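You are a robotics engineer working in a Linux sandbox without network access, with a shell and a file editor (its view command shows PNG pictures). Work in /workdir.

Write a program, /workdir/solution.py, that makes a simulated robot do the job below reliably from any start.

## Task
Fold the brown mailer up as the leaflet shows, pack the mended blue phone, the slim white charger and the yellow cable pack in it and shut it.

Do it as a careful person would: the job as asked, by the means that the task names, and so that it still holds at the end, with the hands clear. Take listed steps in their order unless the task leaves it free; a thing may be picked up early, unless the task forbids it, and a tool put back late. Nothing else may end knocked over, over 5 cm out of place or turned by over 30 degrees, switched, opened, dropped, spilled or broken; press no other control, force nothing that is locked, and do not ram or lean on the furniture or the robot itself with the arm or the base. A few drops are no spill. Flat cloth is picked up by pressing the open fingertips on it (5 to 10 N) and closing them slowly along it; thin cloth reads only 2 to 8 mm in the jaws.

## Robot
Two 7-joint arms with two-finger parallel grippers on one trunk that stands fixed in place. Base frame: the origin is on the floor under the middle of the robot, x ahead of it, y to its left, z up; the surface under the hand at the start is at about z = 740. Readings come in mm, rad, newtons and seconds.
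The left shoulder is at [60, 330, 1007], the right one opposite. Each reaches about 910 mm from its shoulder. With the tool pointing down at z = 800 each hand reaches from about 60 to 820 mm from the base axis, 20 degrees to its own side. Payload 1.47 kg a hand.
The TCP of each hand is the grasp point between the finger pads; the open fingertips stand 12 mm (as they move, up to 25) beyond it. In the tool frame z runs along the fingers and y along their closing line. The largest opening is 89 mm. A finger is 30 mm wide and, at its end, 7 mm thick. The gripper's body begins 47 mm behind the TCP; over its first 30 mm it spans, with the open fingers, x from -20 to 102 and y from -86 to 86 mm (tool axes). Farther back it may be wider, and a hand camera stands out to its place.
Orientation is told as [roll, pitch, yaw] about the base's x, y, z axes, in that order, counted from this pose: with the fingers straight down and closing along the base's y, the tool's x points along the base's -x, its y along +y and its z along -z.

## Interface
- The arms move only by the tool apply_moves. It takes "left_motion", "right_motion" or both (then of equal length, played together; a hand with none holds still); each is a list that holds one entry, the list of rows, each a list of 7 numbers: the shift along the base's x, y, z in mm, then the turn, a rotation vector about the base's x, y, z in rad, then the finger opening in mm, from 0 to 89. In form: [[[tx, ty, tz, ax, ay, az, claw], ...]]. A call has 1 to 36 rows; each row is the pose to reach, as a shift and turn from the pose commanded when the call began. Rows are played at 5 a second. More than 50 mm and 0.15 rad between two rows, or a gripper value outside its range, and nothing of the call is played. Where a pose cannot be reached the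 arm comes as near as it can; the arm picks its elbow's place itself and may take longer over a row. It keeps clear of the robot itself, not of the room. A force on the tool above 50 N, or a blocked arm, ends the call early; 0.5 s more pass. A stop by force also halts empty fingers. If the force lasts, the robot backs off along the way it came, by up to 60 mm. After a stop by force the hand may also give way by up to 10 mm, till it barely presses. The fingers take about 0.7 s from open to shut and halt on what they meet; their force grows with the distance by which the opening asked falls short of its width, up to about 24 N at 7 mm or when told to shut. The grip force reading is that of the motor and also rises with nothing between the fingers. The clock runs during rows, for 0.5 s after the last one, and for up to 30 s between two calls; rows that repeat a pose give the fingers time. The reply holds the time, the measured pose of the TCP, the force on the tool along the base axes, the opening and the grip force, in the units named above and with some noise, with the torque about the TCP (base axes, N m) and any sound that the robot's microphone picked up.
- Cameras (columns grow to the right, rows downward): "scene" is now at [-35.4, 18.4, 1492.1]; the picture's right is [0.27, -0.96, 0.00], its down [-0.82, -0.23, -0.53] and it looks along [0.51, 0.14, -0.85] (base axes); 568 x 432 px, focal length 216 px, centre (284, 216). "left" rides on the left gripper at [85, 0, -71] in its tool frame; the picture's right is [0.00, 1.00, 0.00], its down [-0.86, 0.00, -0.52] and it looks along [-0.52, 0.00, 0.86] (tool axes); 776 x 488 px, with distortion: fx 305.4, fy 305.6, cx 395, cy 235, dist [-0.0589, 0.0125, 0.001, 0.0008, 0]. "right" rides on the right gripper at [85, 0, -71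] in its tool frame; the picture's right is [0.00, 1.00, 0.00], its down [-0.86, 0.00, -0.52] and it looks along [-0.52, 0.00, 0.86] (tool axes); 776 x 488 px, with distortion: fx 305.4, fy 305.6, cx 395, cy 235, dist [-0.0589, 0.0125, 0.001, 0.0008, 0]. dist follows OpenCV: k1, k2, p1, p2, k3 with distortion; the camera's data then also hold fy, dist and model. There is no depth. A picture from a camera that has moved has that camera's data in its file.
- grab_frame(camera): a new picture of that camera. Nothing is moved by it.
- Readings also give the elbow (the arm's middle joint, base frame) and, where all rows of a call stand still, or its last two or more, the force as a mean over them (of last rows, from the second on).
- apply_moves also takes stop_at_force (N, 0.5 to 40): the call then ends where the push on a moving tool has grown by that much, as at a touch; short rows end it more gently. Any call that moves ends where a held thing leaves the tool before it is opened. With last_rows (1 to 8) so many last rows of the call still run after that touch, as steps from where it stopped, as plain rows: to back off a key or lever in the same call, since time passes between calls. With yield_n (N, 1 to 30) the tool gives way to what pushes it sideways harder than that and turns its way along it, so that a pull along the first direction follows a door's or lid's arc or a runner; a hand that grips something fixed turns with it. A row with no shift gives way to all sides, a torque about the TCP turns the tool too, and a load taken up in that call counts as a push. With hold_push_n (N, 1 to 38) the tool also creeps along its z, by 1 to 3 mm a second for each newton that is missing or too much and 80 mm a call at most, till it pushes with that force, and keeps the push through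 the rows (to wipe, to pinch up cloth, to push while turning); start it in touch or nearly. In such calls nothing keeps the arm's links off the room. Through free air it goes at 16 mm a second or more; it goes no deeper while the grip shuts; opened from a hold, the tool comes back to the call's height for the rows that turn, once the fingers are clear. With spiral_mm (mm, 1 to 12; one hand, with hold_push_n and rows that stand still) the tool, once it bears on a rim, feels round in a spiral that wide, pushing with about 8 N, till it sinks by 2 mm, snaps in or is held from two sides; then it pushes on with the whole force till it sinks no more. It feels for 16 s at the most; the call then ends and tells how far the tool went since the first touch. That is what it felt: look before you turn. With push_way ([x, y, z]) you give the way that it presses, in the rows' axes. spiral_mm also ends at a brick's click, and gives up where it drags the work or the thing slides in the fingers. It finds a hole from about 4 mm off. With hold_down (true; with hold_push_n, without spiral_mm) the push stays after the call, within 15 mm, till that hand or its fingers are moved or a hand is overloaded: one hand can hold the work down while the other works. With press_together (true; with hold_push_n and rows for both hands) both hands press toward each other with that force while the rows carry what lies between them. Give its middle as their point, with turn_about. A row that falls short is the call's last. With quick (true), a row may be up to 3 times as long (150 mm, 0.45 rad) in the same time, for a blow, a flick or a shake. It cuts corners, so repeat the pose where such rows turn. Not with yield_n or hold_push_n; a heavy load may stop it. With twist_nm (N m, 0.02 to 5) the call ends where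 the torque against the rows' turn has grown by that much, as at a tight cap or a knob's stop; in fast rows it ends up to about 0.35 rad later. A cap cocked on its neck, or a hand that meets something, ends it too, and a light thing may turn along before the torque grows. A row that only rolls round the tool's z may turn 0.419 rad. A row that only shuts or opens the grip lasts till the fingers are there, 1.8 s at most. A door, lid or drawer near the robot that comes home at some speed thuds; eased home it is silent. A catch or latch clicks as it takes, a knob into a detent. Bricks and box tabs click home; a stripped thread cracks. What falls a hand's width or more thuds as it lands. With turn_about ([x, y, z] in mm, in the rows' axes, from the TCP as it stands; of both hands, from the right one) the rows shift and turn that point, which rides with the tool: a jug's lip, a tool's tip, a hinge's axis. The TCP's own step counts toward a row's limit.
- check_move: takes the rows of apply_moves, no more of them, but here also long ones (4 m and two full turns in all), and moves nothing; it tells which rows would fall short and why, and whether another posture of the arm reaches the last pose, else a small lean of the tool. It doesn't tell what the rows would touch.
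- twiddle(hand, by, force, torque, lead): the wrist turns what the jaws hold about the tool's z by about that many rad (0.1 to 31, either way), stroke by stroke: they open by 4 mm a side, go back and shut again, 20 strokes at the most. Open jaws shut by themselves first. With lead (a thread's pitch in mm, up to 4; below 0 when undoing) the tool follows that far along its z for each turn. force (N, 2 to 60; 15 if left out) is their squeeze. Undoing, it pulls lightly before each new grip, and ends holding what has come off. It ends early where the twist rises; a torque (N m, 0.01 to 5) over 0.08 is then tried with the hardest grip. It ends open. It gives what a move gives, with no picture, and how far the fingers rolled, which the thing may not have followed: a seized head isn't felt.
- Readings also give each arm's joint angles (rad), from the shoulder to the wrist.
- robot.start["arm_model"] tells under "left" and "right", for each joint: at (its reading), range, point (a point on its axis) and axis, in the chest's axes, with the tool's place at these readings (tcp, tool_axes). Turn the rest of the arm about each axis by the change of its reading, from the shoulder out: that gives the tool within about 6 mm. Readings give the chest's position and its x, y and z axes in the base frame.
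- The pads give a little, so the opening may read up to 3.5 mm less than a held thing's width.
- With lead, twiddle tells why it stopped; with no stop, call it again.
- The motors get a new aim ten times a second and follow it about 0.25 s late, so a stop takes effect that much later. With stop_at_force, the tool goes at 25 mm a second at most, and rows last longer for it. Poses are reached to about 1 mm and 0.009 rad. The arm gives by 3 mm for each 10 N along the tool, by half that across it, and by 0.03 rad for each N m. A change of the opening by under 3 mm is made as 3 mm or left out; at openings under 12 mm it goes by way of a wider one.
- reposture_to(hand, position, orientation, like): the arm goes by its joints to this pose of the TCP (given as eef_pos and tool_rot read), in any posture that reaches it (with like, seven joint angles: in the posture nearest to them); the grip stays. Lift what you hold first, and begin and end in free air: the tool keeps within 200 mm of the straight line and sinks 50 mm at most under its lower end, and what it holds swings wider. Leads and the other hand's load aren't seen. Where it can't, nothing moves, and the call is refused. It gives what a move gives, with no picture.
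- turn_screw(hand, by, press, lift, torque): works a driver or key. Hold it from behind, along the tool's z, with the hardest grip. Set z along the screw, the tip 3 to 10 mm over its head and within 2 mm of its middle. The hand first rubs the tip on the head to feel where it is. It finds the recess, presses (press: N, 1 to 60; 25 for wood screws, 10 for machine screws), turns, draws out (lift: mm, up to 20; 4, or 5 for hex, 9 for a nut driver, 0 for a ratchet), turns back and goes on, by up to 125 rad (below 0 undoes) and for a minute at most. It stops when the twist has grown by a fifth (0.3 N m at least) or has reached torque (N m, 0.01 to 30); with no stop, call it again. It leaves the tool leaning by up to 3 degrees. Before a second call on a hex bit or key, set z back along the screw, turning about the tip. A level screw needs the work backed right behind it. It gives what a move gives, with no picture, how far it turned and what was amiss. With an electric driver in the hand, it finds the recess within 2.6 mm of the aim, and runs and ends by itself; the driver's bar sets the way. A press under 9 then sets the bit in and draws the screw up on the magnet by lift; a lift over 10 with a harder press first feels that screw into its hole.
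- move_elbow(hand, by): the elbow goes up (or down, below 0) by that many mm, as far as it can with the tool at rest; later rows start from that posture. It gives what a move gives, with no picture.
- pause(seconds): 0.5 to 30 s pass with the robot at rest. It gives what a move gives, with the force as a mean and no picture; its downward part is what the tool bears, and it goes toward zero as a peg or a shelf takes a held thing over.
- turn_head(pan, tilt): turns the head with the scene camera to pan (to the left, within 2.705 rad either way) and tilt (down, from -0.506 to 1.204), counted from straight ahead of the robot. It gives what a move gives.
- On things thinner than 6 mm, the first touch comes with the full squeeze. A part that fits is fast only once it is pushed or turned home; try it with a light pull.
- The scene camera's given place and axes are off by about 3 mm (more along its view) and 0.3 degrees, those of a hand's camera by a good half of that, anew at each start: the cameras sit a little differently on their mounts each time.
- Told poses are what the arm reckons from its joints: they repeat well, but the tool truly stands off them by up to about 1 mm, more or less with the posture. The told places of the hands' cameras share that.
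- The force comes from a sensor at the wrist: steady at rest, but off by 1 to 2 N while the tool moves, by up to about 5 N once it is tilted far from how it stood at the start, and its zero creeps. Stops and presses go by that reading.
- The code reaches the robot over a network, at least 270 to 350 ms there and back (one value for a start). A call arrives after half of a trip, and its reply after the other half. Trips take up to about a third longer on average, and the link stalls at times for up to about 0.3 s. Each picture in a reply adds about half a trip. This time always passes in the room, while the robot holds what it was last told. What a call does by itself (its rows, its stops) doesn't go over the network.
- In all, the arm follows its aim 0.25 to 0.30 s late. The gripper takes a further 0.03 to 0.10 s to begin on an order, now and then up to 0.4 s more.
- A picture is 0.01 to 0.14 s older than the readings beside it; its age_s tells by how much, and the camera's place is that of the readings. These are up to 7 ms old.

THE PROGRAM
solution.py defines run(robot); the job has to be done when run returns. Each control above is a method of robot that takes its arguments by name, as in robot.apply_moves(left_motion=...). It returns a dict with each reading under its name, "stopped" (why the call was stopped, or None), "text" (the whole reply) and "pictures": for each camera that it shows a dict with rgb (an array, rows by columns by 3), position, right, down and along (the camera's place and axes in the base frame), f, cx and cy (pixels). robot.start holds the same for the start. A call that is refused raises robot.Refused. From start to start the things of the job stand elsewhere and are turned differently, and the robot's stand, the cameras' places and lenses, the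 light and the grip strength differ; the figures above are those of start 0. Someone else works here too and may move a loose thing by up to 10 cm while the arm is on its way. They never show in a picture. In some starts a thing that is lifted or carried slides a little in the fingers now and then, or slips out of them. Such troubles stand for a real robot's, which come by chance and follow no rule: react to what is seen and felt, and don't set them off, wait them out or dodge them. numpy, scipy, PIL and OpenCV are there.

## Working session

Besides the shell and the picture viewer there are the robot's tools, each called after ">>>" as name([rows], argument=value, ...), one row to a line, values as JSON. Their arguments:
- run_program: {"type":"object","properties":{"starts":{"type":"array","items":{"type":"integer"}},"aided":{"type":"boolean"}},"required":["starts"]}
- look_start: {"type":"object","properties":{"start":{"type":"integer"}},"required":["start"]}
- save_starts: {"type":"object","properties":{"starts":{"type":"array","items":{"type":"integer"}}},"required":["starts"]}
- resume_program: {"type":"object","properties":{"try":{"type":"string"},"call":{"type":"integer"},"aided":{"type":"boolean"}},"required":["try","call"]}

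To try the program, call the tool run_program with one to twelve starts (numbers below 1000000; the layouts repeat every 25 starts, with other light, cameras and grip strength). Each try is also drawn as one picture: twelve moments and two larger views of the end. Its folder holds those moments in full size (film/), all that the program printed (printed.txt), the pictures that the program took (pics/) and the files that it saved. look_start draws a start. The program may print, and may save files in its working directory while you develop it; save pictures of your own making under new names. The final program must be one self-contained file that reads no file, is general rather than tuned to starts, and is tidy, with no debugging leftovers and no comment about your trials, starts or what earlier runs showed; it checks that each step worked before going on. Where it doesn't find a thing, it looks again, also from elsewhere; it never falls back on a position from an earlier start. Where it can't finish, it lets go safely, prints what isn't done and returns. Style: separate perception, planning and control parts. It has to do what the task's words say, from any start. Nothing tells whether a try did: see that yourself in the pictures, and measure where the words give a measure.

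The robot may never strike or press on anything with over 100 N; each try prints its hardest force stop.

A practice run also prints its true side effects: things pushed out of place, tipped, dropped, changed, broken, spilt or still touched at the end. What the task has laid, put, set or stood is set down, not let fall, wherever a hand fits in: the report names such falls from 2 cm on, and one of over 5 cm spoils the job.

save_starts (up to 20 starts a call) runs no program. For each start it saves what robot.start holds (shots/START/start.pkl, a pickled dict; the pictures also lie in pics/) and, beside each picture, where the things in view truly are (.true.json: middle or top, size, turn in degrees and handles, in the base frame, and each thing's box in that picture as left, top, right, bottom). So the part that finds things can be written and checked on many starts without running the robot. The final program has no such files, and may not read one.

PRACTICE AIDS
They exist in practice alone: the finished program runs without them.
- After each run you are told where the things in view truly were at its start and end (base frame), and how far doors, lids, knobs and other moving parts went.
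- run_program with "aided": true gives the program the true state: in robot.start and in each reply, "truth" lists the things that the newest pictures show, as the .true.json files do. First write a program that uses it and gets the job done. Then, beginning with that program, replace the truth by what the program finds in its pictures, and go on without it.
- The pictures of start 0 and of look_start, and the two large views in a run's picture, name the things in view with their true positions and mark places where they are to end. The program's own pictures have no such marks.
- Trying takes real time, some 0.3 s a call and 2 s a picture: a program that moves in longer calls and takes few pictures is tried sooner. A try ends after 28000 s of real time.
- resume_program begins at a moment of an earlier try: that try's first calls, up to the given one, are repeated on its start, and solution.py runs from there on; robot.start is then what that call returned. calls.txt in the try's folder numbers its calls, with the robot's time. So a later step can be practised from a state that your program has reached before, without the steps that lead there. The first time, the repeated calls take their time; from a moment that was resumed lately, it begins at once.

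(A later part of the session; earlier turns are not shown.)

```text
truly, parts that move: brown mailer front wall turns from 90 (shut) to 0 (open) degrees: 0 at the start, 0 to 147.7 on the way, 89.3 at the end; brown mailer back wall turns from 90 (shut) to 0 (open) degrees: -0 at the start, -0 to 148.2 on the way, 90.7 at the end; brown mailer right outer wall turns from 90 (shut) to 0 (open) degrees: 0 at the start, -0.3 to 90.4 on the way, 89.6 at the end; brown mailer right front ear turns from 90 (shut) to 0 (open) degrees: -0 at the start, -27.6 to 156.3 on the way, 89.5 at the end; brown mailer left outer wall turns from 90 (shut) to 0 (open) degrees: 0 at the start, 0 to 90.4 on the way, 89.6 at the end; brown mailer left front ear turns from 90 (shut) to 0 (open) degrees: -0 at the start, -27.6 to 152.1 on the way, 89.5 at the end; brown mailer right inner wall turns from 90 (shut) to 0 (open) degrees: 0 at the start, 0 to 108.7 on the way, 96.9 at the end; brown mailer right wall top turns from 90 (shut) to 0 (open) degrees: 0 at the start, -0.8 to 99.5 on the way, 82.4 at the end
The mailer is packed and shut.

start 43: the program ran to its end; ended at 1111 s after 433 calls; force stops 0; side effects: none; picture: runs/073_start43/film.png
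truly, at the start (base frame, mm): brown mailer middle [415.0, 277.0, 741.0], turned -103.0 degrees; mended blue phone middle [381.0, -130.0, 754.0], turned -5.0 degrees; brown mailer inside top [419.0, 277.0, 743.0], turned -103.0 degrees; slim white charger middle [475.0, -139.0, 754.0], turned -5.0 degrees; yellow cable pack middle [560.0, -147.0, 754.0], turned -95.0 degrees; small job board middle [480.0, -139.0, 759.0], turned -95.0 degrees; brown mailer right inner wall middle [369.0, 76.0, 741.0], turned to 0.0 degrees (shut 90.0, open 0.0); brown mailer right wall top middle [377.0, 110.0, 741.0], turned to 0.0 degrees (shut 90.0, open 0.0); brown mailer right back ear middle [477.0, 133.0, 741.0], turned to 0.0 degrees (shut 90.0, open 0.0); brown mailer right lid wing middle [572.0, 122.0, 741.0], turned to 0.0 degrees (shut 90.0, open 0.0); brown mailer right outer wall middle [385.0, 145.0, 741.0], turned to 0.0 degrees (shut 90.0, open 0.0); brown mailer front wall middle [324.0, 298.0, 741.0], turned to 0.0 degrees (shut 90.0, open 0.0); brown mailer back wall middle [507.0, 256.0, 741.0], turned to -0.0 degrees (shut 90.0, open 0.0); brown mailer right front ear middle [296.0, 174.0, 741.0], turned to -0.0 degrees (shut 90.0, open 0.0); brown mailer left outer wall middle [446.0, 410.0, 741.0], turned to 0.0 degrees (shut 90.0, open 0.0); brown mailer left front ear middle [353.0, 422.0, 741.0], turned to -0.0 degrees (shut 90.0, open 0.0)
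truly, at the end (base frame, mm): brown mailer left wall top middle [521.0, 267.0, 807.0], turned to 82.8 degrees (shut 90.0, open 0.0); brown mailer right wall top middle [442.0, 83.0, 807.0], turned to 83.2 degrees (shut 90.0, open 0.0); brown mailer right lid wing middle [446.0, 92.0, 780.0], turned to 94.3 degrees (shut 90.0, open 0.0); brown mailer left lid wing middle [518.0, 257.0, 780.0], turned to 94.6 degrees (shut 90.0, open 0.0); brown mailer left outer wall middle [523.0, 270.0, 774.0], turned to 89.6 degrees (shut 90.0, open 0.0); brown mailer right outer wall middle [440.0, 80.0, 774.0], turned to 89.6 degrees (shut 90.0, open 0.0); brown mailer left inner wall middle [520.0, 263.0, 775.0], turned to 96.5 degrees (shut 90.0, open 0.0); brown mailer right inner wall middle [443.0, 86.0, 775.0], turned to 96.1 degrees (shut 90.0, open 0.0); brown mailer lid middle [482.0, 175.0, 804.0], turned to 91.5 degrees (shut 90.0, open 0.0); brown mailer front wall middle [425.0, 200.0, 774.0], turned to 89.3 degrees (shut 90.0, open 0.0); brown mailer tuck flap middle [428.0, 198.0, 773.0], turned to 88.1 degrees (shut 90.0, open 0.0); brown mailer back wall middle [538.0, 151.0, 774.0], turned to 90.7 degrees (shut 90.0, open 0.0); small job board middle [480.0, -139.0, 759.0], turned -95.0 degrees; mailer leaflet middle [924.0, 300.0, 873.0], turned -94.0 degrees
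truly, parts that move: brown mailer right inner wall turns from 90 (shut) to 0 (open) degrees: 0 at the start, -3.2 to 110.4 on the way, 96.1 at the end; brown mailer right wall top turns from 90 (shut) to 0 (open) degrees: 0 at the start, -0.8 to 99.6 on the way, 83.2 at the end; brown mailer right back ear turns from 90 (shut) to 0 (open) degrees: 0 at the start, -27.8 to 152.7 on the way, 89.6 at the end; brown mailer right lid wing turns from 90 (shut) to 0 (open) degrees: 0 at the start, 0 to 162.6 on the way, 94.3 at the end; brown mailer right outer wall turns from 90 (shut) to 0 (open) degrees: 0 at the start, -0.2 to 90.4 on the way, 89.6 at the end; brown mailer front wall turns from 90 (shut) to 0 (open) degrees: 0 at the start, 0 to 147.6 on the way, 89.3 at the end; brown mailer back wall turns from 90 (shut) to 0 (open) degrees: -0 at the start, -0 to 148.1 on the way, 90.7 at the end; brown mailer right front ear turns from 90 (shut) to 0 (open) degrees: -0 at the start, -27.1 to 155.5 on the way, 89.5 at the end
Could not pack the cable pack: the cable pack is not in the jaws
The mailer is packed and shut.

start 44: the program ran to its end; ended at 1070 s after 417 calls; force stops 0; side effects: none; picture: runs/073_start44/film.png
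truly, at the start (base frame, mm): brown mailer middle [421.0, 146.0, 741.0], turned -115.0 degrees; mended blue phone middle [580.0, -199.0, 754.0], turned 178.0 degrees; brown mailer inside top [425.0, 145.0, 743.0], turned -115.0 degrees; slim white charger middle [485.0, -196.0, 754.0], turned 178.0 degrees; yellow cable pack middle [400.0, -192.0, 754.0], turned 88.0 degrees; small job board middle [480.0, -196.0, 759.0], turned 88.0 degrees; brown mailer left outer wall middle [478.0, 270.0, 741.0], turned to 0.0 degrees (shut 90.0, open 0.0); brown mailer left back ear middle [558.0, 224.0, 741.0], turned to 0.0 degrees (shut 90.0, open 0.0); brown mailer left wall top middle [492.0, 303.0, 741.0], turned to 0.0 degrees (shut 90.0, open 0.0); brown mailer back wall middle [507.0, 107.0, 741.0], turned to -0.0 degrees (shut 90.0, open 0.0); brown mailer left front ear middle [390.0, 301.0, 741.0], turned to -0.0 degrees (shut 90.0, open 0.0); brown mailer left inner wall middle [507.0, 335.0, 741.0], turned to 0.0 degrees (shut 90.0, open 0.0); brown mailer front wall middle [336.0, 185.0, 741.0], turned to 0.0 degrees (shut 90.0, open 0.0); brown mailer left lid wing middle [640.0, 174.0, 741.0], turned to 0.0 degrees (shut 90.0, open 0.0); brown mailer lid middle [591.0, 69.0, 741.0], turned to -0.0 degrees (shut 90.0, open 0.0); brown mailer right lid wing middle [543.0, -37.0, 741.0], turned to 0.0 degrees (shut 90.0, open 0.0)
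truly, at the end (base frame, mm): brown mailer right wall top middle [442.0, 83.0, 807.0], turned to 82.4 degrees (shut 90.0, open 0.0); brown mailer left wall top middle [523.0, 266.0, 807.0], turned to 81.0 degrees (shut 90.0, open 0.0); brown mailer right lid wing middle [447.0, 92.0, 780.0], turned to 94.1 degrees (shut 90.0, open 0.0); brown mailer left lid wing middle [520.0, 257.0, 780.0], turned to 94.3 degrees (shut 90.0, open 0.0); brown mailer right outer wall middle [440.0, 80.0, 774.0], turned to 89.6 degrees (shut 90.0, open 0.0); brown mailer left outer wall middle [524.0, 269.0, 774.0], turned to 89.6 degrees (shut 90.0, open 0.0); brown mailer right inner wall middle [443.0, 86.0, 775.0], turned to 96.9 degrees (shut 90.0, open 0.0); brown mailer left inner wall middle [521.0, 263.0, 776.0], turned to 98.3 degrees (shut 90.0, open 0.0); brown mailer lid middle [483.0, 174.0, 804.0], turned to 91.5 degrees (shut 90.0, open 0.0); brown mailer front wall middle [426.0, 200.0, 774.0], turned to 89.3 degrees (shut 90.0, open 0.0); brown mailer tuck flap middle [429.0, 198.0, 773.0], turned to 88.1 degrees (shut 90.0, open 0.0); brown mailer back wall middle [538.0, 150.0, 774.0], turned to 90.7 degrees (shut 90.0, open 0.0); small job board middle [480.0, -196.0, 759.0], turned 88.0 degrees
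truly, parts that move: brown mailer left outer wall turns from 90 (shut) to 0 (open) degrees: 0 at the start, 0 to 90.4 on the way, 89.6 at the end; brown mailer left back ear turns from 90 (shut) to 0 (open) degrees: 0 at the start, -27.8 to 154 on the way, 89.6 at the end; brown mailer left wall top turns from 90 (shut) to 0 (open) degrees: 0 at the start, -0.1 to 99.6 on the way, 81 at the end; brown mailer back wall turns from 90 (shut) to 0 (open) degrees: -0 at the start, -0 to 148.1 on the way, 90.7 at the end; brown mailer left front ear turns from 90 (shut) to 0 (open) degrees: -0 at the start, -27.1 to 152.9 on the way, 89.6 at the end; brown mailer left inner wall turns from 90 (shut) to 0 (open) degrees: 0 at the start, -2.1 to 109.5 on the way, 98.3 at the end; brown mailer front wall turns from 90 (shut) to 0 (open) degrees: 0 at the start, 0 to 147.6 on the way, 89.3 at the end; brown mailer left lid wing turns from 90 (shut) to 0 (open) degrees: 0 at the start, 0 to 163 on the way, 94.3 at the end
The mailer is packed and shut.

start 45: the program ran to its end; ended at 1075 s after 419 calls; force stops 0; side effects: none; picture: runs/073_start45/film.png
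truly, at the start (base frame, mm): brown mailer middle [403.0, 200.0, 741.0], turned -103.0 degrees; mended blue phone middle [295.0, -160.0, 754.0], turned 0.0 degrees; brown mailer inside top [407.0, 199.0, 743.0], turned -103.0 degrees; slim white charger middle [390.0, -160.0, 754.0], turned 0.0 degrees; yellow cable pack middle [475.0, -160.0, 754.0], turned -90.0 degrees; brown mailer back wall middle [495.0, 179.0, 741.0], turned to -0.0 degrees (shut 90.0, open 0.0); brown mailer front wall middle [312.0, 221.0, 741.0], turned to 0.0 degrees (shut 90.0, open 0.0); small job board middle [395.0, -160.0, 759.0], turned -90.0 degrees; brown mailer left outer wall middle [433.0, 333.0, 741.0], turned to 0.0 degrees (shut 90.0, open 0.0); brown mailer right outer wall middle [373.0, 68.0, 741.0], turned to 0.0 degrees (shut 90.0, open 0.0); brown mailer left back ear middle [522.0, 304.0, 741.0], turned to 0.0 degrees (shut 90.0, open 0.0); brown mailer right back ear middle [466.0, 55.0, 741.0], turned to 0.0 degrees (shut 90.0, open 0.0); brown mailer left front ear middle [341.0, 345.0, 741.0], turned to -0.0 degrees (shut 90.0, open 0.0); brown mailer left wall top middle [441.0, 368.0, 741.0], turned to 0.0 degrees (shut 90.0, open 0.0); brown mailer right front ear middle [285.0, 96.0, 741.0], turned to -0.0 degrees (shut 90.0, open 0.0); brown mailer lid middle [585.0, 159.0, 741.0], turned to -0.0 degrees (shut 90.0, open 0.0)
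truly, at the end (base frame, mm): brown mailer left wall top middle [520.0, 269.0, 807.0], turned to 82.4 degrees (shut 90.0, open 0.0); brown mailer right wall top middle [440.0, 85.0, 807.0], turned to 83.3 degrees (shut 90.0, open 0.0); brown mailer left lid wing middle [517.0, 259.0, 780.0], turned to 94.5 degrees (shut 90.0, open 0.0); brown mailer right lid wing middle [445.0, 93.0, 780.0], turned to 93.8 degrees (shut 90.0, open 0.0); brown mailer left outer wall middle [521.0, 272.0, 774.0], turned to 89.6 degrees (shut 90.0, open 0.0); brown mailer right outer wall middle [439.0, 82.0, 774.0], turned to 89.6 degrees (shut 90.0, open 0.0); brown mailer left inner wall middle [518.0, 265.0, 775.0], turned to 96.9 degrees (shut 90.0, open 0.0); brown mailer right inner wall middle [441.0, 88.0, 775.0], turned to 96.0 degrees (shut 90.0, open 0.0); brown mailer lid middle [481.0, 176.0, 804.0], turned to 91.5 degrees (shut 90.0, open 0.0); brown mailer front wall middle [423.0, 201.0, 774.0], turned to 89.3 degrees (shut 90.0, open 0.0); brown mailer tuck flap middle [426.0, 200.0, 773.0], turned to 88.1 degrees (shut 90.0, open 0.0); brown mailer back wall middle [536.0, 152.0, 774.0], turned to 90.7 degrees (shut 90.0, open 0.0); small job board middle [395.0, -160.0, 759.0], turned -90.0 degrees; mailer leaflet middle [850.0, 122.0, 873.0], turned -83.0 degrees
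truly, parts that move: brown mailer back wall turns from 90 (shut) to 0 (open) degrees: -0 at the start, -0 to 147.9 on the way, 90.7 at the end; brown mailer front wall turns from 90 (shut) to 0 (open) degrees: 0 at the start, 0 to 147.7 on the way, 89.3 at the end; brown mailer left outer wall turns from 90 (shut) to 0 (open) degrees: 0 at the start, 0 to 90.4 on the way, 89.6 at the end; brown mailer right outer wall turns from 90 (shut) to 0 (open) degrees: 0 at the start, -0.5 to 90.4 on the way, 89.6 at the end; brown mailer left back ear turns from 90 (shut) to 0 (open) degrees: 0 at the start, -27.8 to 154.6 on the way, 89.6 at the end; brown mailer right back ear turns from 90 (shut) to 0 (open) degrees: 0 at the start, -27.8 to 152 on the way, 89.6 at the end; brown mailer left front ear turns from 90 (shut) to 0 (open) degrees: -0 at the start, -27.7 to 153.6 on the way, 89.5 at the end; brown mailer left wall top turns from 90 (shut) to 0 (open) degrees: 0 at the start, 0 to 99.7 on the way, 82.4 at the end
The mailer is packed and shut.

start 46: the program ran to its end; ended at 1074 s after 419 calls; force stops 0; side effects: none; picture: runs/073_start46/film.png
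truly, at the start (base frame, mm): brown mailer middle [343.0, 337.0, 741.0], turned -115.0 degrees; mended blue phone middle [295.0, -60.0, 754.0], turned 0.0 degrees; brown mailer inside top [347.0, 335.0, 743.0], turned -115.0 degrees; slim white charger middle [390.0, -60.0, 754.0], turned 0.0 degrees; yellow cable pack middle [475.0, -60.0, 754.0], turned -90.0 degrees; brown mailer back wall middle [429.0, 297.0, 741.0], turned to -0.0 degrees (shut 90.0, open 0.0); brown mailer left back ear middle [482.0, 413.0, 741.0], turned to 0.0 degrees (shut 90.0, open 0.0); brown mailer lid middle [512.0, 257.0, 741.0], turned to -0.0 degrees (shut 90.0, open 0.0); brown mailer left outer wall middle [401.0, 460.0, 741.0], turned to 0.0 degrees (shut 90.0, open 0.0); brown mailer left lid wing middle [562.0, 362.0, 741.0], turned to 0.0 degrees (shut 90.0, open 0.0); small job board middle [395.0, -60.0, 759.0], turned -90.0 degrees; brown mailer right back ear middle [373.0, 182.0, 741.0], turned to 0.0 degrees (shut 90.0, open 0.0); brown mailer left wall top middle [417.0, 492.0, 741.0], turned to 0.0 degrees (shut 90.0, open 0.0); brown mailer front wall middle [259.0, 377.0, 741.0], turned to 0.0 degrees (shut 90.0, open 0.0); brown mailer right outer wall middle [285.0, 214.0, 741.0], turned to 0.0 degrees (shut 90.0, open 0.0); brown mailer right lid wing middle [463.0, 152.0, 741.0], turned to 0.0 degrees (shut 90.0, open 0.0)
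truly, at the end (base frame, mm): brown mailer left wall top middle [523.0, 267.0, 807.0], turned to 80.5 degrees (shut 90.0, open 0.0); brown mailer right wall top middle [443.0, 84.0, 807.0], turned to 81.9 degrees (shut 90.0, open 0.0); brown mailer left lid wing middle [520.0, 258.0, 780.0], turned to 93.8 degrees (shut 90.0, open 0.0); brown mailer left outer wall middle [525.0, 270.0, 774.0], turned to 89.6 degrees (shut 90.0, open 0.0); brown mailer right lid wing middle [447.0, 92.0, 780.0], turned to 92.0 degrees (shut 90.0, open 0.0); brown mailer left inner wall middle [522.0, 264.0, 776.0], turned to 98.8 degrees (shut 90.0, open 0.0); brown mailer right outer wall middle [441.0, 81.0, 774.0], turned to 89.6 degrees (shut 90.0, open 0.0); brown mailer right inner wall middle [444.0, 87.0, 775.0], turned to 97.4 degrees (shut 90.0, open 0.0); brown mailer lid middle [484.0, 175.0, 804.0], turned to 91.5 degrees (shut 90.0, open 0.0); small job board middle [395.0, -60.0, 759.0], turned -90.0 degrees; brown mailer front wall middle [426.0, 200.0, 774.0], turned to 89.4 degrees (shut 90.0, open 0.0); brown mailer tuck flap middle [429.0, 199.0, 773.0], turned to 88.1 degrees (shut 90.0, open 0.0); brown mailer back wall middle [539.0, 151.0, 774.0], turned to 90.7 degrees (shut 90.0, open 0.0); mailer leaflet middle [853.0, 305.0, 873.0], turned -74.0 degrees
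truly, parts that move: brown mailer back wall turns from 90 (shut) to 0 (open) degrees: -0 at the start, -0 to 147.5 on the way, 90.7 at the end; brown mailer left back ear turns from 90 (shut) to 0 (open) degrees: 0 at the start, -27.5 to 152.7 on the way, 89.6 at the end; brown mailer lid turns from 90 (shut) to 0 (open) degrees: -0 at the start, -3.6 to 91.5 on the way, 91.5 at the end; brown mailer left outer wall turns from 90 (shut) to 0 (open) degrees: 0 at the start, 0 to 90.4 on the way, 89.6 at the end; brown mailer left lid wing turns from 90 (shut) to 0 (open) degrees: 0 at the start, 0 to 164.9 on the way, 93.8 at the end; brown mailer right back ear turns from 90 (shut) to 0 (open) degrees: 0 at the start, -27.5 to 152.3 on the way, 89.6 at the end; brown mailer left wall top turns from 90 (shut) to 0 (open) degrees: 0 at the start, 0 to 99.6 on the way, 80.5 at the end; brown mailer front wall turns from 90 (shut) to 0 (open) degrees: 0 at the start, 0 to 147.6 on the way, 89.4 at the end
The mailer is packed and shut.

start 47: the program ran to its end; ended at 957 s after 333 calls; force stops 1, the hardest at 50 N; side effects: none; picture: runs/073_start47/film.png
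truly, at the start (base frame, mm): brown mailer middle [388.0, 185.0, 741.0], turned -91.0 degrees; mended blue phone middle [295.0, -210.0, 754.0], turned 0.0 degrees; brown mailer inside top [392.0, 185.0, 743.0], turned -91.0 degrees; slim white charger middle [390.0, -210.0, 754.0], turned 0.0 degrees; yellow cable pack middle [475.0, -210.0, 754.0], turned -90.0 degrees; small job board middle [395.0, -210.0, 759.0], turned -90.0 degrees; brown mailer back wall middle [482.0, 184.0, 741.0], turned to -0.0 degrees (shut 90.0, open 0.0); brown mailer right back ear middle [480.0, 57.0, 741.0], turned to 0.0 degrees (shut 90.0, open 0.0); brown mailer right outer wall middle [387.0, 49.0, 741.0], turned to 0.0 degrees (shut 90.0, open 0.0); brown mailer right inner wall middle [386.0, -22.0, 741.0], turned to 0.0 degrees (shut 90.0, open 0.0); brown mailer lid middle [575.0, 183.0, 741.0], turned to -0.0 degrees (shut 90.0, open 0.0); brown mailer front wall middle [294.0, 186.0, 741.0], turned to 0.0 degrees (shut 90.0, open 0.0); brown mailer right wall top middle [386.0, 13.0, 741.0], turned to 0.0 degrees (shut 90.0, open 0.0); brown mailer left back ear middle [482.0, 312.0, 741.0], turned to 0.0 degrees (shut 90.0, open 0.0); brown mailer right lid wing middle [574.0, 67.0, 741.0], turned to 0.0 degrees (shut 90.0, open 0.0); brown mailer right front ear middle [294.0, 59.0, 741.0], turned to -0.0 degrees (shut 90.0, open 0.0)
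truly, at the end (base frame, mm): brown mailer middle [480.0, 294.0, 741.0], turned -84.0 degrees; mended blue phone middle [295.0, -210.0, 754.0], turned 0.0 degrees; brown mailer inside top [484.0, 295.0, 743.0], turned -84.0 degrees; slim white charger middle [390.0, -210.0, 754.0], turned 0.0 degrees; yellow cable pack middle [475.0, -210.0, 754.0], turned -90.0 degrees; brown mailer left lid wing middle [526.0, 416.0, 867.0], turned to 0.6 degrees (shut 90.0, open 0.0); brown mailer right lid wing middle [550.0, 185.0, 867.0], turned to 0.9 degrees (shut 90.0, open 0.0); brown mailer tuck flap middle [536.0, 300.0, 955.0], turned to -0.5 degrees (shut 90.0, open 0.0); brown mailer right wall top middle [491.0, 195.0, 807.0], turned to 86.2 degrees (shut 90.0, open 0.0); brown mailer lid middle [538.0, 301.0, 866.0], turned to 1.0 degrees (shut 90.0, open 0.0); brown mailer right outer wall middle [491.0, 191.0, 774.0], turned to 89.6 degrees (shut 90.0, open 0.0); brown mailer left front ear middle [436.0, 391.0, 773.0], turned to 88.4 degrees (shut 90.0, open 0.0); brown mailer right inner wall middle [491.0, 199.0, 775.0], turned to 93.1 degrees (shut 90.0, open 0.0); brown mailer left back ear middle [503.0, 398.0, 772.0], turned to 88.8 degrees (shut 90.0, open 0.0); brown mailer right back ear middle [524.0, 198.0, 772.0], turned to 89.6 degrees (shut 90.0, open 0.0); brown mailer left wall top middle [462.0, 465.0, 742.0], turned to -0.1 degrees (shut 90.0, open 0.0)
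truly, parts that move: brown mailer back wall turns from 90 (shut) to 0 (open) degrees: -0 at the start, -0 to 148 on the way, 90.9 at the end; brown mailer right back ear turns from 90 (shut) to 0 (open) degrees: 0 at the start, -27.8 to 152.3 on the way, 89.6 at the end; brown mailer right outer wall turns from 90 (shut) to 0 (open) degrees: 0 at the start, -0.2 to 90.4 on the way, 89.6 at the end; brown mailer right inner wall turns from 90 (shut) to 0 (open) degrees: 0 at the start, -3.1 to 110.1 on the way, 93.1 at the end; brown mailer lid turns from 90 (shut) to 0 (open) degrees: -0 at the start, -1.9 to 13.4 on the way, 1 at the end; brown mailer front wall turns from 90 (shut) to 0 (open) degrees: 0 at the start, 0 to 148 on the way, 90.1 at the end; brown mailer right wall top turns from 90 (shut) to 0 (open) degrees: 0 at the start, -0.7 to 99.6 on the way, 86.2 at the end; brown mailer left back ear turns from 90 (shut) to 0 (open) degrees: 0 at the start, -27.8 to 154 on the way, 88.8 at the end
Could not roll the right side in: the right hand did not get there: stopped in row 1 (left hand): the force on the tool passed its limit at 50 N (the readings are from after the stop); the commanded pose is now the measured one
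Could not roll the right side in: the tabs did not latch
Could not roll the right side in: the tabs did not latch
Could not roll the right side in: the tabs did not latch
Could not roll the right side in: the tabs did not latch
Not done: roll the right side in, roll the left side in, pack the charger, pack the cable pack, pack the phone, fold the right wing, fold the left wing, fold the tuck flap, shut the lid

start 48: the program ran to its end; ended at 1074 s after 420 calls; force stops 0; side effects: none; picture: runs/073_start48/film.png
truly, at the start (base frame, mm): brown mailer middle [518.0, 275.0, 741.0], turned -76.0 degrees; mended blue phone middle [651.0, -119.0, 754.0], turned 174.0 degrees; brown mailer inside top [522.0, 276.0, 743.0], turned -76.0 degrees; slim white charger middle [557.0, -108.0, 754.0], turned 174.0 degrees; yellow cable pack middle [473.0, -99.0, 754.0], turned 84.0 degrees; small job board middle [552.0, -108.0, 759.0], turned 84.0 degrees; brown mailer front wall middle [427.0, 251.0, 741.0], turned to 0.0 degrees (shut 90.0, open 0.0); brown mailer right inner wall middle [570.0, 74.0, 741.0], turned to 0.0 degrees (shut 90.0, open 0.0); brown mailer right front ear middle [460.0, 128.0, 741.0], turned to -0.0 degrees (shut 90.0, open 0.0); brown mailer left front ear middle [397.0, 375.0, 741.0], turned to -0.0 degrees (shut 90.0, open 0.0); brown mailer right wall top middle [561.0, 108.0, 741.0], turned to 0.0 degrees (shut 90.0, open 0.0); brown mailer right outer wall middle [552.0, 143.0, 741.0], turned to 0.0 degrees (shut 90.0, open 0.0); brown mailer left outer wall middle [484.0, 406.0, 741.0], turned to 0.0 degrees (shut 90.0, open 0.0); brown mailer back wall middle [609.0, 298.0, 741.0], turned to -0.0 degrees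 (shut 90.0, open 0.0); brown mailer left wall top middle [475.0, 441.0, 741.0], turned to 0.0 degrees (shut 90.0, open 0.0); brown mailer right back ear middle [640.0, 174.0, 741.0], turned to 0.0 degrees (shut 90.0, open 0.0)
truly, at the end (base frame, mm): brown mailer left wall top middle [524.0, 266.0, 807.0], turned to 81.2 degrees (shut 90.0, open 0.0); brown mailer right wall top middle [440.0, 83.0, 807.0], turned to 82.7 degrees (shut 90.0, open 0.0); brown mailer left lid wing middle [520.0, 256.0, 780.0], turned to 93.6 degrees (shut 90.0, open 0.0); brown mailer left outer wall middle [525.0, 269.0, 774.0], turned to 89.6 degrees (shut 90.0, open 0.0); brown mailer right lid wing middle [445.0, 92.0, 780.0], turned to 94.2 degrees (shut 90.0, open 0.0); brown mailer left inner wall middle [522.0, 262.0, 776.0], turned to 98.1 degrees (shut 90.0, open 0.0); brown mailer right outer wall middle [439.0, 80.0, 774.0], turned to 89.6 degrees (shut 90.0, open 0.0); brown mailer right inner wall middle [442.0, 87.0, 775.0], turned to 96.6 degrees (shut 90.0, open 0.0); brown mailer lid middle [483.0, 174.0, 804.0], turned to 91.5 degrees (shut 90.0, open 0.0); brown mailer front wall middle [426.0, 200.0, 774.0], turned to 89.3 degrees (shut 90.0, open 0.0); brown mailer tuck flap middle [428.0, 199.0, 773.0], turned to 88.1 degrees (shut 90.0, open 0.0); brown mailer back wall middle [537.0, 149.0, 774.0], turned to 90.7 degrees (shut 90.0, open 0.0); small job board middle [552.0, -108.0, 759.0], turned 84.0 degrees
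truly, parts that move: brown mailer front wall turns from 90 (shut) to 0 (open) degrees: 0 at the start, 0 to 147.7 on the way, 89.3 at the end; brown mailer right inner wall turns from 90 (shut) to 0 (open) degrees: 0 at the start, -0.5 to 109.1 on the way, 96.6 at the end; brown mailer right front ear turns from 90 (shut) to 0 (open) degrees: -0 at the start, -27.6 to 155.1 on the way, 89.5 at the end; brown mailer left front ear turns from 90 (shut) to 0 (open) degrees: -0 at the start, -27.6 to 153.1 on the way, 89.5 at the end; brown mailer right wall top turns from 90 (shut) to 0 (open) degrees: 0 at the start, -0.7 to 99.1 on the way, 82.7 at the end; brown mailer right outer wall turns from 90 (shut) to 0 (open) degrees: 0 at the start, -0.3 to 90.4 on the way, 89.6 at the end; brown mailer left outer wall turns from 90 (shut) to 0 (open) degrees: 0 at the start, 0 to 90.4 on the way, 89.6 at the end; brown mailer back wall turns from 90 (shut) to 0 (open) degrees: -0 at the start, -0 to 148.1 on the way, 90.7 at the end
The mailer is packed and shut.

start 49: the program ran to its end; ended at 1104 s after 435 calls; force stops 0; side effects: none; picture: runs/073_start49/film.png
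truly, at the start (base frame, mm): brown mailer middle [374.0, 274.0, 741.0], turned -79.0 degrees; mended blue phone middle [345.0, -60.0, 754.0], turned 0.0 degrees; brown mailer inside top [378.0, 274.0, 743.0], turned -79.0 degrees; slim white charger middle [440.0, -60.0, 754.0], turned 0.0 degrees; yellow cable pack middle [525.0, -60.0, 754.0], turned -90.0 degrees; small job board middle [445.0, -60.0, 759.0], turned -90.0 degrees; brown mailer right inner wall middle [414.0, 70.0, 741.0], turned to 0.0 degrees (shut 90.0, open 0.0); brown mailer back wall middle [467.0, 292.0, 741.0], turned to -0.0 degrees (shut 90.0, open 0.0); brown mailer right wall top middle [407.0, 105.0, 741.0], turned to 0.0 degrees (shut 90.0, open 0.0); brown mailer lid middle [557.0, 309.0, 741.0], turned to -0.0 degrees (shut 90.0, open 0.0); brown mailer left back ear middle [441.0, 417.0, 741.0], turned to 0.0 degrees (shut 90.0, open 0.0); brown mailer left lid wing middle [536.0, 424.0, 741.0], turned to 0.0 degrees (shut 90.0, open 0.0); brown mailer right outer wall middle [400.0, 140.0, 741.0], turned to 0.0 degrees (shut 90.0, open 0.0); brown mailer left outer wall middle [348.0, 407.0, 741.0], turned to 0.0 degrees (shut 90.0, open 0.0); brown mailer right back ear middle [489.0, 166.0, 741.0], turned to 0.0 degrees (shut 90.0, open 0.0); brown mailer right lid wing middle [580.0, 195.0, 741.0], turned to 0.0 degrees (shut 90.0, open 0.0)
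truly, at the end (base frame, mm): brown mailer left wall top middle [521.0, 268.0, 807.0], turned to 81.7 degrees (shut 90.0, open 0.0); brown mailer right wall top middle [442.0, 84.0, 807.0], turned to 81.5 degrees (shut 90.0, open 0.0); brown mailer left lid wing middle [518.0, 258.0, 780.0], turned to 94.8 degrees (shut 90.0, open 0.0); brown mailer right lid wing middle [447.0, 92.0, 780.0], turned to 94.0 degrees (shut 90.0, open 0.0); brown mailer left outer wall middle [522.0, 271.0, 774.0], turned to 89.6 degrees (shut 90.0, open 0.0); brown mailer left inner wall middle [519.0, 264.0, 775.0], turned to 97.6 degrees (shut 90.0, open 0.0); brown mailer right outer wall middle [441.0, 81.0, 774.0], turned to 89.6 degrees (shut 90.0, open 0.0); brown mailer right inner wall middle [443.0, 87.0, 776.0], turned to 97.8 degrees (shut 90.0, open 0.0); brown mailer lid middle [482.0, 175.0, 804.0], turned to 91.5 degrees (shut 90.0, open 0.0); small job board middle [445.0, -60.0, 759.0], turned -90.0 degrees; brown mailer front wall middle [424.0, 200.0, 774.0], turned to 89.3 degrees (shut 90.0, open 0.0); brown mailer tuck flap middle [427.0, 199.0, 773.0], turned to 88.1 degrees (shut 90.0, open 0.0); brown mailer back wall middle [537.0, 152.0, 774.0], turned to 90.7 degrees (shut 90.0, open 0.0); mailer leaflet middle [863.0, 348.0, 873.0], turned -85.0 degrees
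truly, parts that move: brown mailer right inner wall turns from 90 (shut) to 0 (open) degrees: 0 at the start, -1.5 to 110.1 on the way, 97.8 at the end; brown mailer back wall turns from 90 (shut) to 0 (open) degrees: -0 at the start, -0 to 147.5 on the way, 90.7 at the end; brown mailer right wall top turns from 90 (shut) to 0 (open) degrees: 0 at the start, -0.8 to 99.3 on the way, 81.5 at the end; brown mailer lid turns from 90 (shut) to 0 (open) degrees: -0 at the start, -3.2 to 91.5 on the way, 91.5 at the end; brown mailer left back ear turns from 90 (shut) to 0 (open) degrees: 0 at the start, -27.4 to 152.9 on the way, 89.6 at the end; brown mailer left lid wing turns from 90 (shut) to 0 (open) degrees: 0 at the start, 0 to 165.1 on the way, 94.8 at the end; brown mailer right outer wall turns from 90 (shut) to 0 (open) degrees: 0 at the start, -0.2 to 90.4 on the way, 89.6 at the end; brown mailer left outer wall turns from 90 (shut) to 0 (open) degrees: 0 at the start, 0 to 90.4 on the way, 89.6 at the end
Could not pack the charger: the right hand did not get there: stopped in row 4 (right hand): the held thing left the tool; the commanded pose is now the measured one
Could not pack the charger: the item slipped out of the fingers
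The mailer is packed and shut.

start 50: the program ran to its end; ended at 1050 s after 416 calls; force stops 0; side effects: none; picture: runs/073_start50/film.png
truly, at the start (base frame, mm): brown mailer middle [423.0, 274.0, 741.0], turned -108.0 degrees; mended blue phone middle [585.0, -119.0, 754.0], turned 172.0 degrees; brown mailer inside top [427.0, 273.0, 743.0], turned -108.0 degrees; slim white charger middle [491.0, -106.0, 754.0], turned 172.0 degrees; yellow cable pack middle [406.0, -95.0, 754.0], turned 82.0 degrees; small job board middle [486.0, -106.0, 759.0], turned 82.0 degrees; brown mailer back wall middle [513.0, 246.0, 741.0], turned to -0.0 degrees (shut 90.0, open 0.0); brown mailer front wall middle [334.0, 302.0, 741.0], turned to 0.0 degrees (shut 90.0, open 0.0); brown mailer left outer wall middle [464.0, 404.0, 741.0], turned to 0.0 degrees (shut 90.0, open 0.0); brown mailer left back ear middle [550.0, 368.0, 741.0], turned to 0.0 degrees (shut 90.0, open 0.0); brown mailer right inner wall middle [361.0, 77.0, 741.0], turned to 0.0 degrees (shut 90.0, open 0.0); brown mailer right outer wall middle [383.0, 144.0, 741.0], turned to 0.0 degrees (shut 90.0, open 0.0); brown mailer right back ear middle [474.0, 125.0, 741.0], turned to 0.0 degrees (shut 90.0, open 0.0); brown mailer left wall top middle [475.0, 438.0, 741.0], turned to 0.0 degrees (shut 90.0, open 0.0); brown mailer lid middle [601.0, 218.0, 741.0], turned to -0.0 degrees (shut 90.0, open 0.0); brown mailer left front ear middle [373.0, 424.0, 741.0], turned to -0.0 degrees (shut 90.0, open 0.0)
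truly, at the end (base frame, mm): brown mailer left wall top middle [523.0, 267.0, 807.0], turned to 80.9 degrees (shut 90.0, open 0.0); brown mailer right wall top middle [441.0, 84.0, 807.0], turned to 82.1 degrees (shut 90.0, open 0.0); brown mailer left lid wing middle [519.0, 258.0, 780.0], turned to 95.3 degrees (shut 90.0, open 0.0); brown mailer left outer wall middle [524.0, 270.0, 774.0], turned to 89.6 degrees (shut 90.0, open 0.0); brown mailer right lid wing middle [446.0, 93.0, 780.0], turned to 93.4 degrees (shut 90.0, open 0.0); brown mailer left inner wall middle [521.0, 264.0, 776.0], turned to 98.4 degrees (shut 90.0, open 0.0); brown mailer right outer wall middle [440.0, 81.0, 774.0], turned to 89.6 degrees (shut 90.0, open 0.0); brown mailer right inner wall middle [443.0, 88.0, 775.0], turned to 97.2 degrees (shut 90.0, open 0.0); brown mailer lid middle [483.0, 176.0, 804.0], turned to 91.5 degrees (shut 90.0, open 0.0); brown mailer front wall middle [425.0, 201.0, 774.0], turned to 89.3 degrees (shut 90.0, open 0.0); brown mailer tuck flap middle [428.0, 200.0, 773.0], turned to 88.1 degrees (shut 90.0, open 0.0); brown mailer back wall middle [538.0, 151.0, 774.0], turned to 90.7 degrees (shut 90.0, open 0.0); small job board middle [486.0, -106.0, 759.0], turned 82.0 degrees; mailer leaflet middle [868.0, 231.0, 873.0], turned -111.0 degrees
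truly, parts that move: brown mailer back wall turns from 90 (shut) to 0 (open) degrees: -0 at the start, -0 to 148 on the way, 90.7 at the end; brown mailer front wall turns from 90 (shut) to 0 (open) degrees: 0 at the start, 0 to 148.2 on the way, 89.3 at the end; brown mailer left outer wall turns from 90 (shut) to 0 (open) degrees: 0 at the start, 0 to 90.4 on the way, 89.6 at the end; brown mailer left back ear turns from 90 (shut) to 0 (open) degrees: 0 at the start, -27.8 to 153.3 on the way, 89.6 at the end; brown mailer right inner wall turns from 90 (shut) to 0 (open) degrees: 0 at the start, 0 to 109.9 on the way, 97.2 at the end; brown mailer right outer wall turns from 90 (shut) to 0 (open) degrees: 0 at the start, -0.6 to 90.4 on the way, 89.6 at the end; brown mailer right back ear turns from 90 (shut) to 0 (open) degrees: 0 at the start, -27.8 to 150.6 on the way, 89.6 at the end; brown mailer left wall top turns from 90 (shut) to 0 (open) degrees: 0 at the start, 0 to 98.7 on the way, 80.9 at the end
The mailer is packed and shut.

start 51: the program ran to its end; ended at 1057 s after 416 calls; force stops 0; side effects: none; picture: runs/073_start51/film.png
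truly, at the start (base frame, mm): brown mailer middle [411.0, 195.0, 741.0], turned -125.0 degrees; mended blue phone middle [483.0, -187.0, 754.0], turned 172.0 degrees; brown mailer inside top [414.0, 193.0, 743.0], turned -125.0 degrees; slim white charger middle [389.0, -175.0, 754.0], turned 172.0 degrees; yellow cable pack middle [304.0, -163.0, 754.0], turned 82.0 degrees; brown mailer left back ear middle [560.0, 246.0, 741.0], turned to 0.0 degrees (shut 90.0, open 0.0); small job board middle [384.0, -174.0, 759.0], turned 82.0 degrees; brown mailer left wall top middle [510.0, 336.0, 741.0], turned to 0.0 degrees (shut 90.0, open 0.0); brown mailer left inner wall middle [530.0, 365.0, 741.0], turned to 0.0 degrees (shut 90.0, open 0.0); brown mailer left outer wall middle [489.0, 306.0, 741.0], turned to 0.0 degrees (shut 90.0, open 0.0); brown mailer left lid wing middle [631.0, 183.0, 741.0], turned to 0.0 degrees (shut 90.0, open 0.0); mailer leaflet middle [822.0, 261.0, 873.0], turned -96.0 degrees; brown mailer right lid wing middle [497.0, -8.0, 741.0], turned to 0.0 degrees (shut 90.0, open 0.0); brown mailer back wall middle [488.0, 141.0, 741.0], turned to -0.0 degrees (shut 90.0, open 0.0); brown mailer right back ear middle [413.0, 38.0, 741.0], turned to 0.0 degrees (shut 90.0, open 0.0); brown mailer left front ear middle [408.0, 353.0, 741.0], turned to -0.0 degrees (shut 90.0, open 0.0)
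truly, at the end (base frame, mm): brown mailer right wall top middle [441.0, 85.0, 807.0], turned to 82.1 degrees (shut 90.0, open 0.0); brown mailer left wall top middle [522.0, 268.0, 807.0], turned to 81.2 degrees (shut 90.0, open 0.0); brown mailer right lid wing middle [446.0, 94.0, 780.0], turned to 94.7 degrees (shut 90.0, open 0.0); brown mailer right outer wall middle [440.0, 82.0, 774.0], turned to 89.6 degrees (shut 90.0, open 0.0); brown mailer left lid wing middle [519.0, 258.0, 780.0], turned to 95.1 degrees (shut 90.0, open 0.0); brown mailer right inner wall middle [443.0, 88.0, 775.0], turned to 97.2 degrees (shut 90.0, open 0.0); brown mailer left outer wall middle [524.0, 271.0, 774.0], turned to 89.6 degrees (shut 90.0, open 0.0); brown mailer left inner wall middle [521.0, 264.0, 776.0], turned to 98.1 degrees (shut 90.0, open 0.0); brown mailer lid middle [482.0, 176.0, 804.0], turned to 91.5 degrees (shut 90.0, open 0.0); brown mailer front wall middle [425.0, 201.0, 774.0], turned to 89.3 degrees (shut 90.0, open 0.0); brown mailer tuck flap middle [428.0, 200.0, 773.0], turned to 88.1 degrees (shut 90.0, open 0.0); brown mailer back wall middle [538.0, 152.0, 774.0], turned to 90.7 degrees (shut 90.0, open 0.0); small job board middle [384.0, -174.0, 759.0], turned 82.0 degrees; mailer leaflet middle [822.0, 261.0, 873.0], turned -96.0 degrees
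truly, parts that move: brown mailer left back ear turns from 90 (shut) to 0 (open) degrees: 0 at the start, -27.8 to 153.4 on the way, 89.5 at the end; brown mailer left wall top turns from 90 (shut) to 0 (open) degrees: 0 at the start, 0 to 98.7 on the way, 81.2 at the end; brown mailer left inner wall turns from 90 (shut) to 0 (open) degrees: 0 at the start, -4.1 to 109.4 on the way, 98.1 at the end; brown mailer left outer wall turns from 90 (shut) to 0 (open) degrees: 0 at the start, 0 to 90.4 on the way, 89.6 at the end; brown mailer left lid wing turns from 90 (shut) to 0 (open) degrees: 0 at the start, 0 to 164.5 on the way, 95.1 at the end; brown mailer right lid wing turns from 90 (shut) to 0 (open) degrees: 0 at the start, 0 to 164.8 on the way, 94.7 at the end; brown mailer back wall turns from 90 (shut) to 0 (open) degrees: -0 at the start, -0 to 147.9 on the way, 90.7 at the end; brown mailer right back ear turns from 90 (shut) to 0 (open) degrees: 0 at the start, -27.8 to 153.4 on the way, 89.6 at the end
The mailer is packed and shut.
```

```bash
cd /workdir; ls runs/073_start47 | head; wc -l runs/073_start47/calls.txt; sed -n '195,262p' runs/073_start47/calls.txt | cut -c1-220
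```

```text
calls.txt
film
film.png
pics
printed.txt
solution.py
333 runs/073_start47/calls.txt
195 546.4 s apply_moves
196 548.8 s apply_moves
197 551.0 s apply_moves
198 553.4 s apply_moves
199 554.9 s apply_moves
200 556.8 s apply_moves
201 558.3 s apply_moves
202 558.6 s grab_frame
203 561.1 s reposture_to
204 563.4 s apply_moves
205 563.8 s grab_frame
206 567.8 s apply_moves
207 570.1 s apply_moves
208 571.6 s apply_moves
209 571.9 s grab_frame
210 579.6 s reposture_to
211 587.7 s apply_moves
212 591.2 s apply_moves
213 592.7 s apply_moves
214 595.0 s reposture_to
215 595.4 s grab_frame
216 602.3 s reposture_to
217 603.9 s apply_moves
218 610.4 s apply_moves
219 615.4 s apply_moves
220 620.3 s apply_moves
221 628.4 s apply_moves
222 631.8 s apply_moves
223 635.2 s apply_moves
224 637.5 s apply_moves
225 639.9 s apply_moves
226 642.2 s apply_moves
227 645.7 s apply_moves
228 647.7 s apply_moves
229 649.6 s apply_moves
230 651.9 s apply_moves
231 652.2 s grab_frame
232 655.0 s apply_moves
233 656.6 s apply_moves
234 658.5 s apply_moves
235 658.8 s grab_frame
236 660.4 s reposture_to
237 662.7 s apply_moves
238 663.1 s grab_frame
239 667.1 s apply_moves
240 669.4 s apply_moves
241 670.8 s apply_moves
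242 671.3 s grab_frame
243 678.9 s reposture_to
244 686.9 s apply_moves
245 690.5 s apply_moves
246 692.1 s apply_moves
247 694.3 s reposture_to
248 694.7 s grab_frame
249 701.6 s reposture_to
250 703.2 s apply_moves
251 709.7 s apply_moves
252 714.6 s apply_moves
253 719.6 s apply_moves
254 727.6 s apply_moves
255 730.9 s apply_moves
256 734.4 s apply_moves
257 736.6 s apply_moves
258 738.9 s apply_moves
259 741.2 s apply_moves
260 744.7 s apply_moves
261 746.8 s apply_moves
262 748.9 s apply_moves
```

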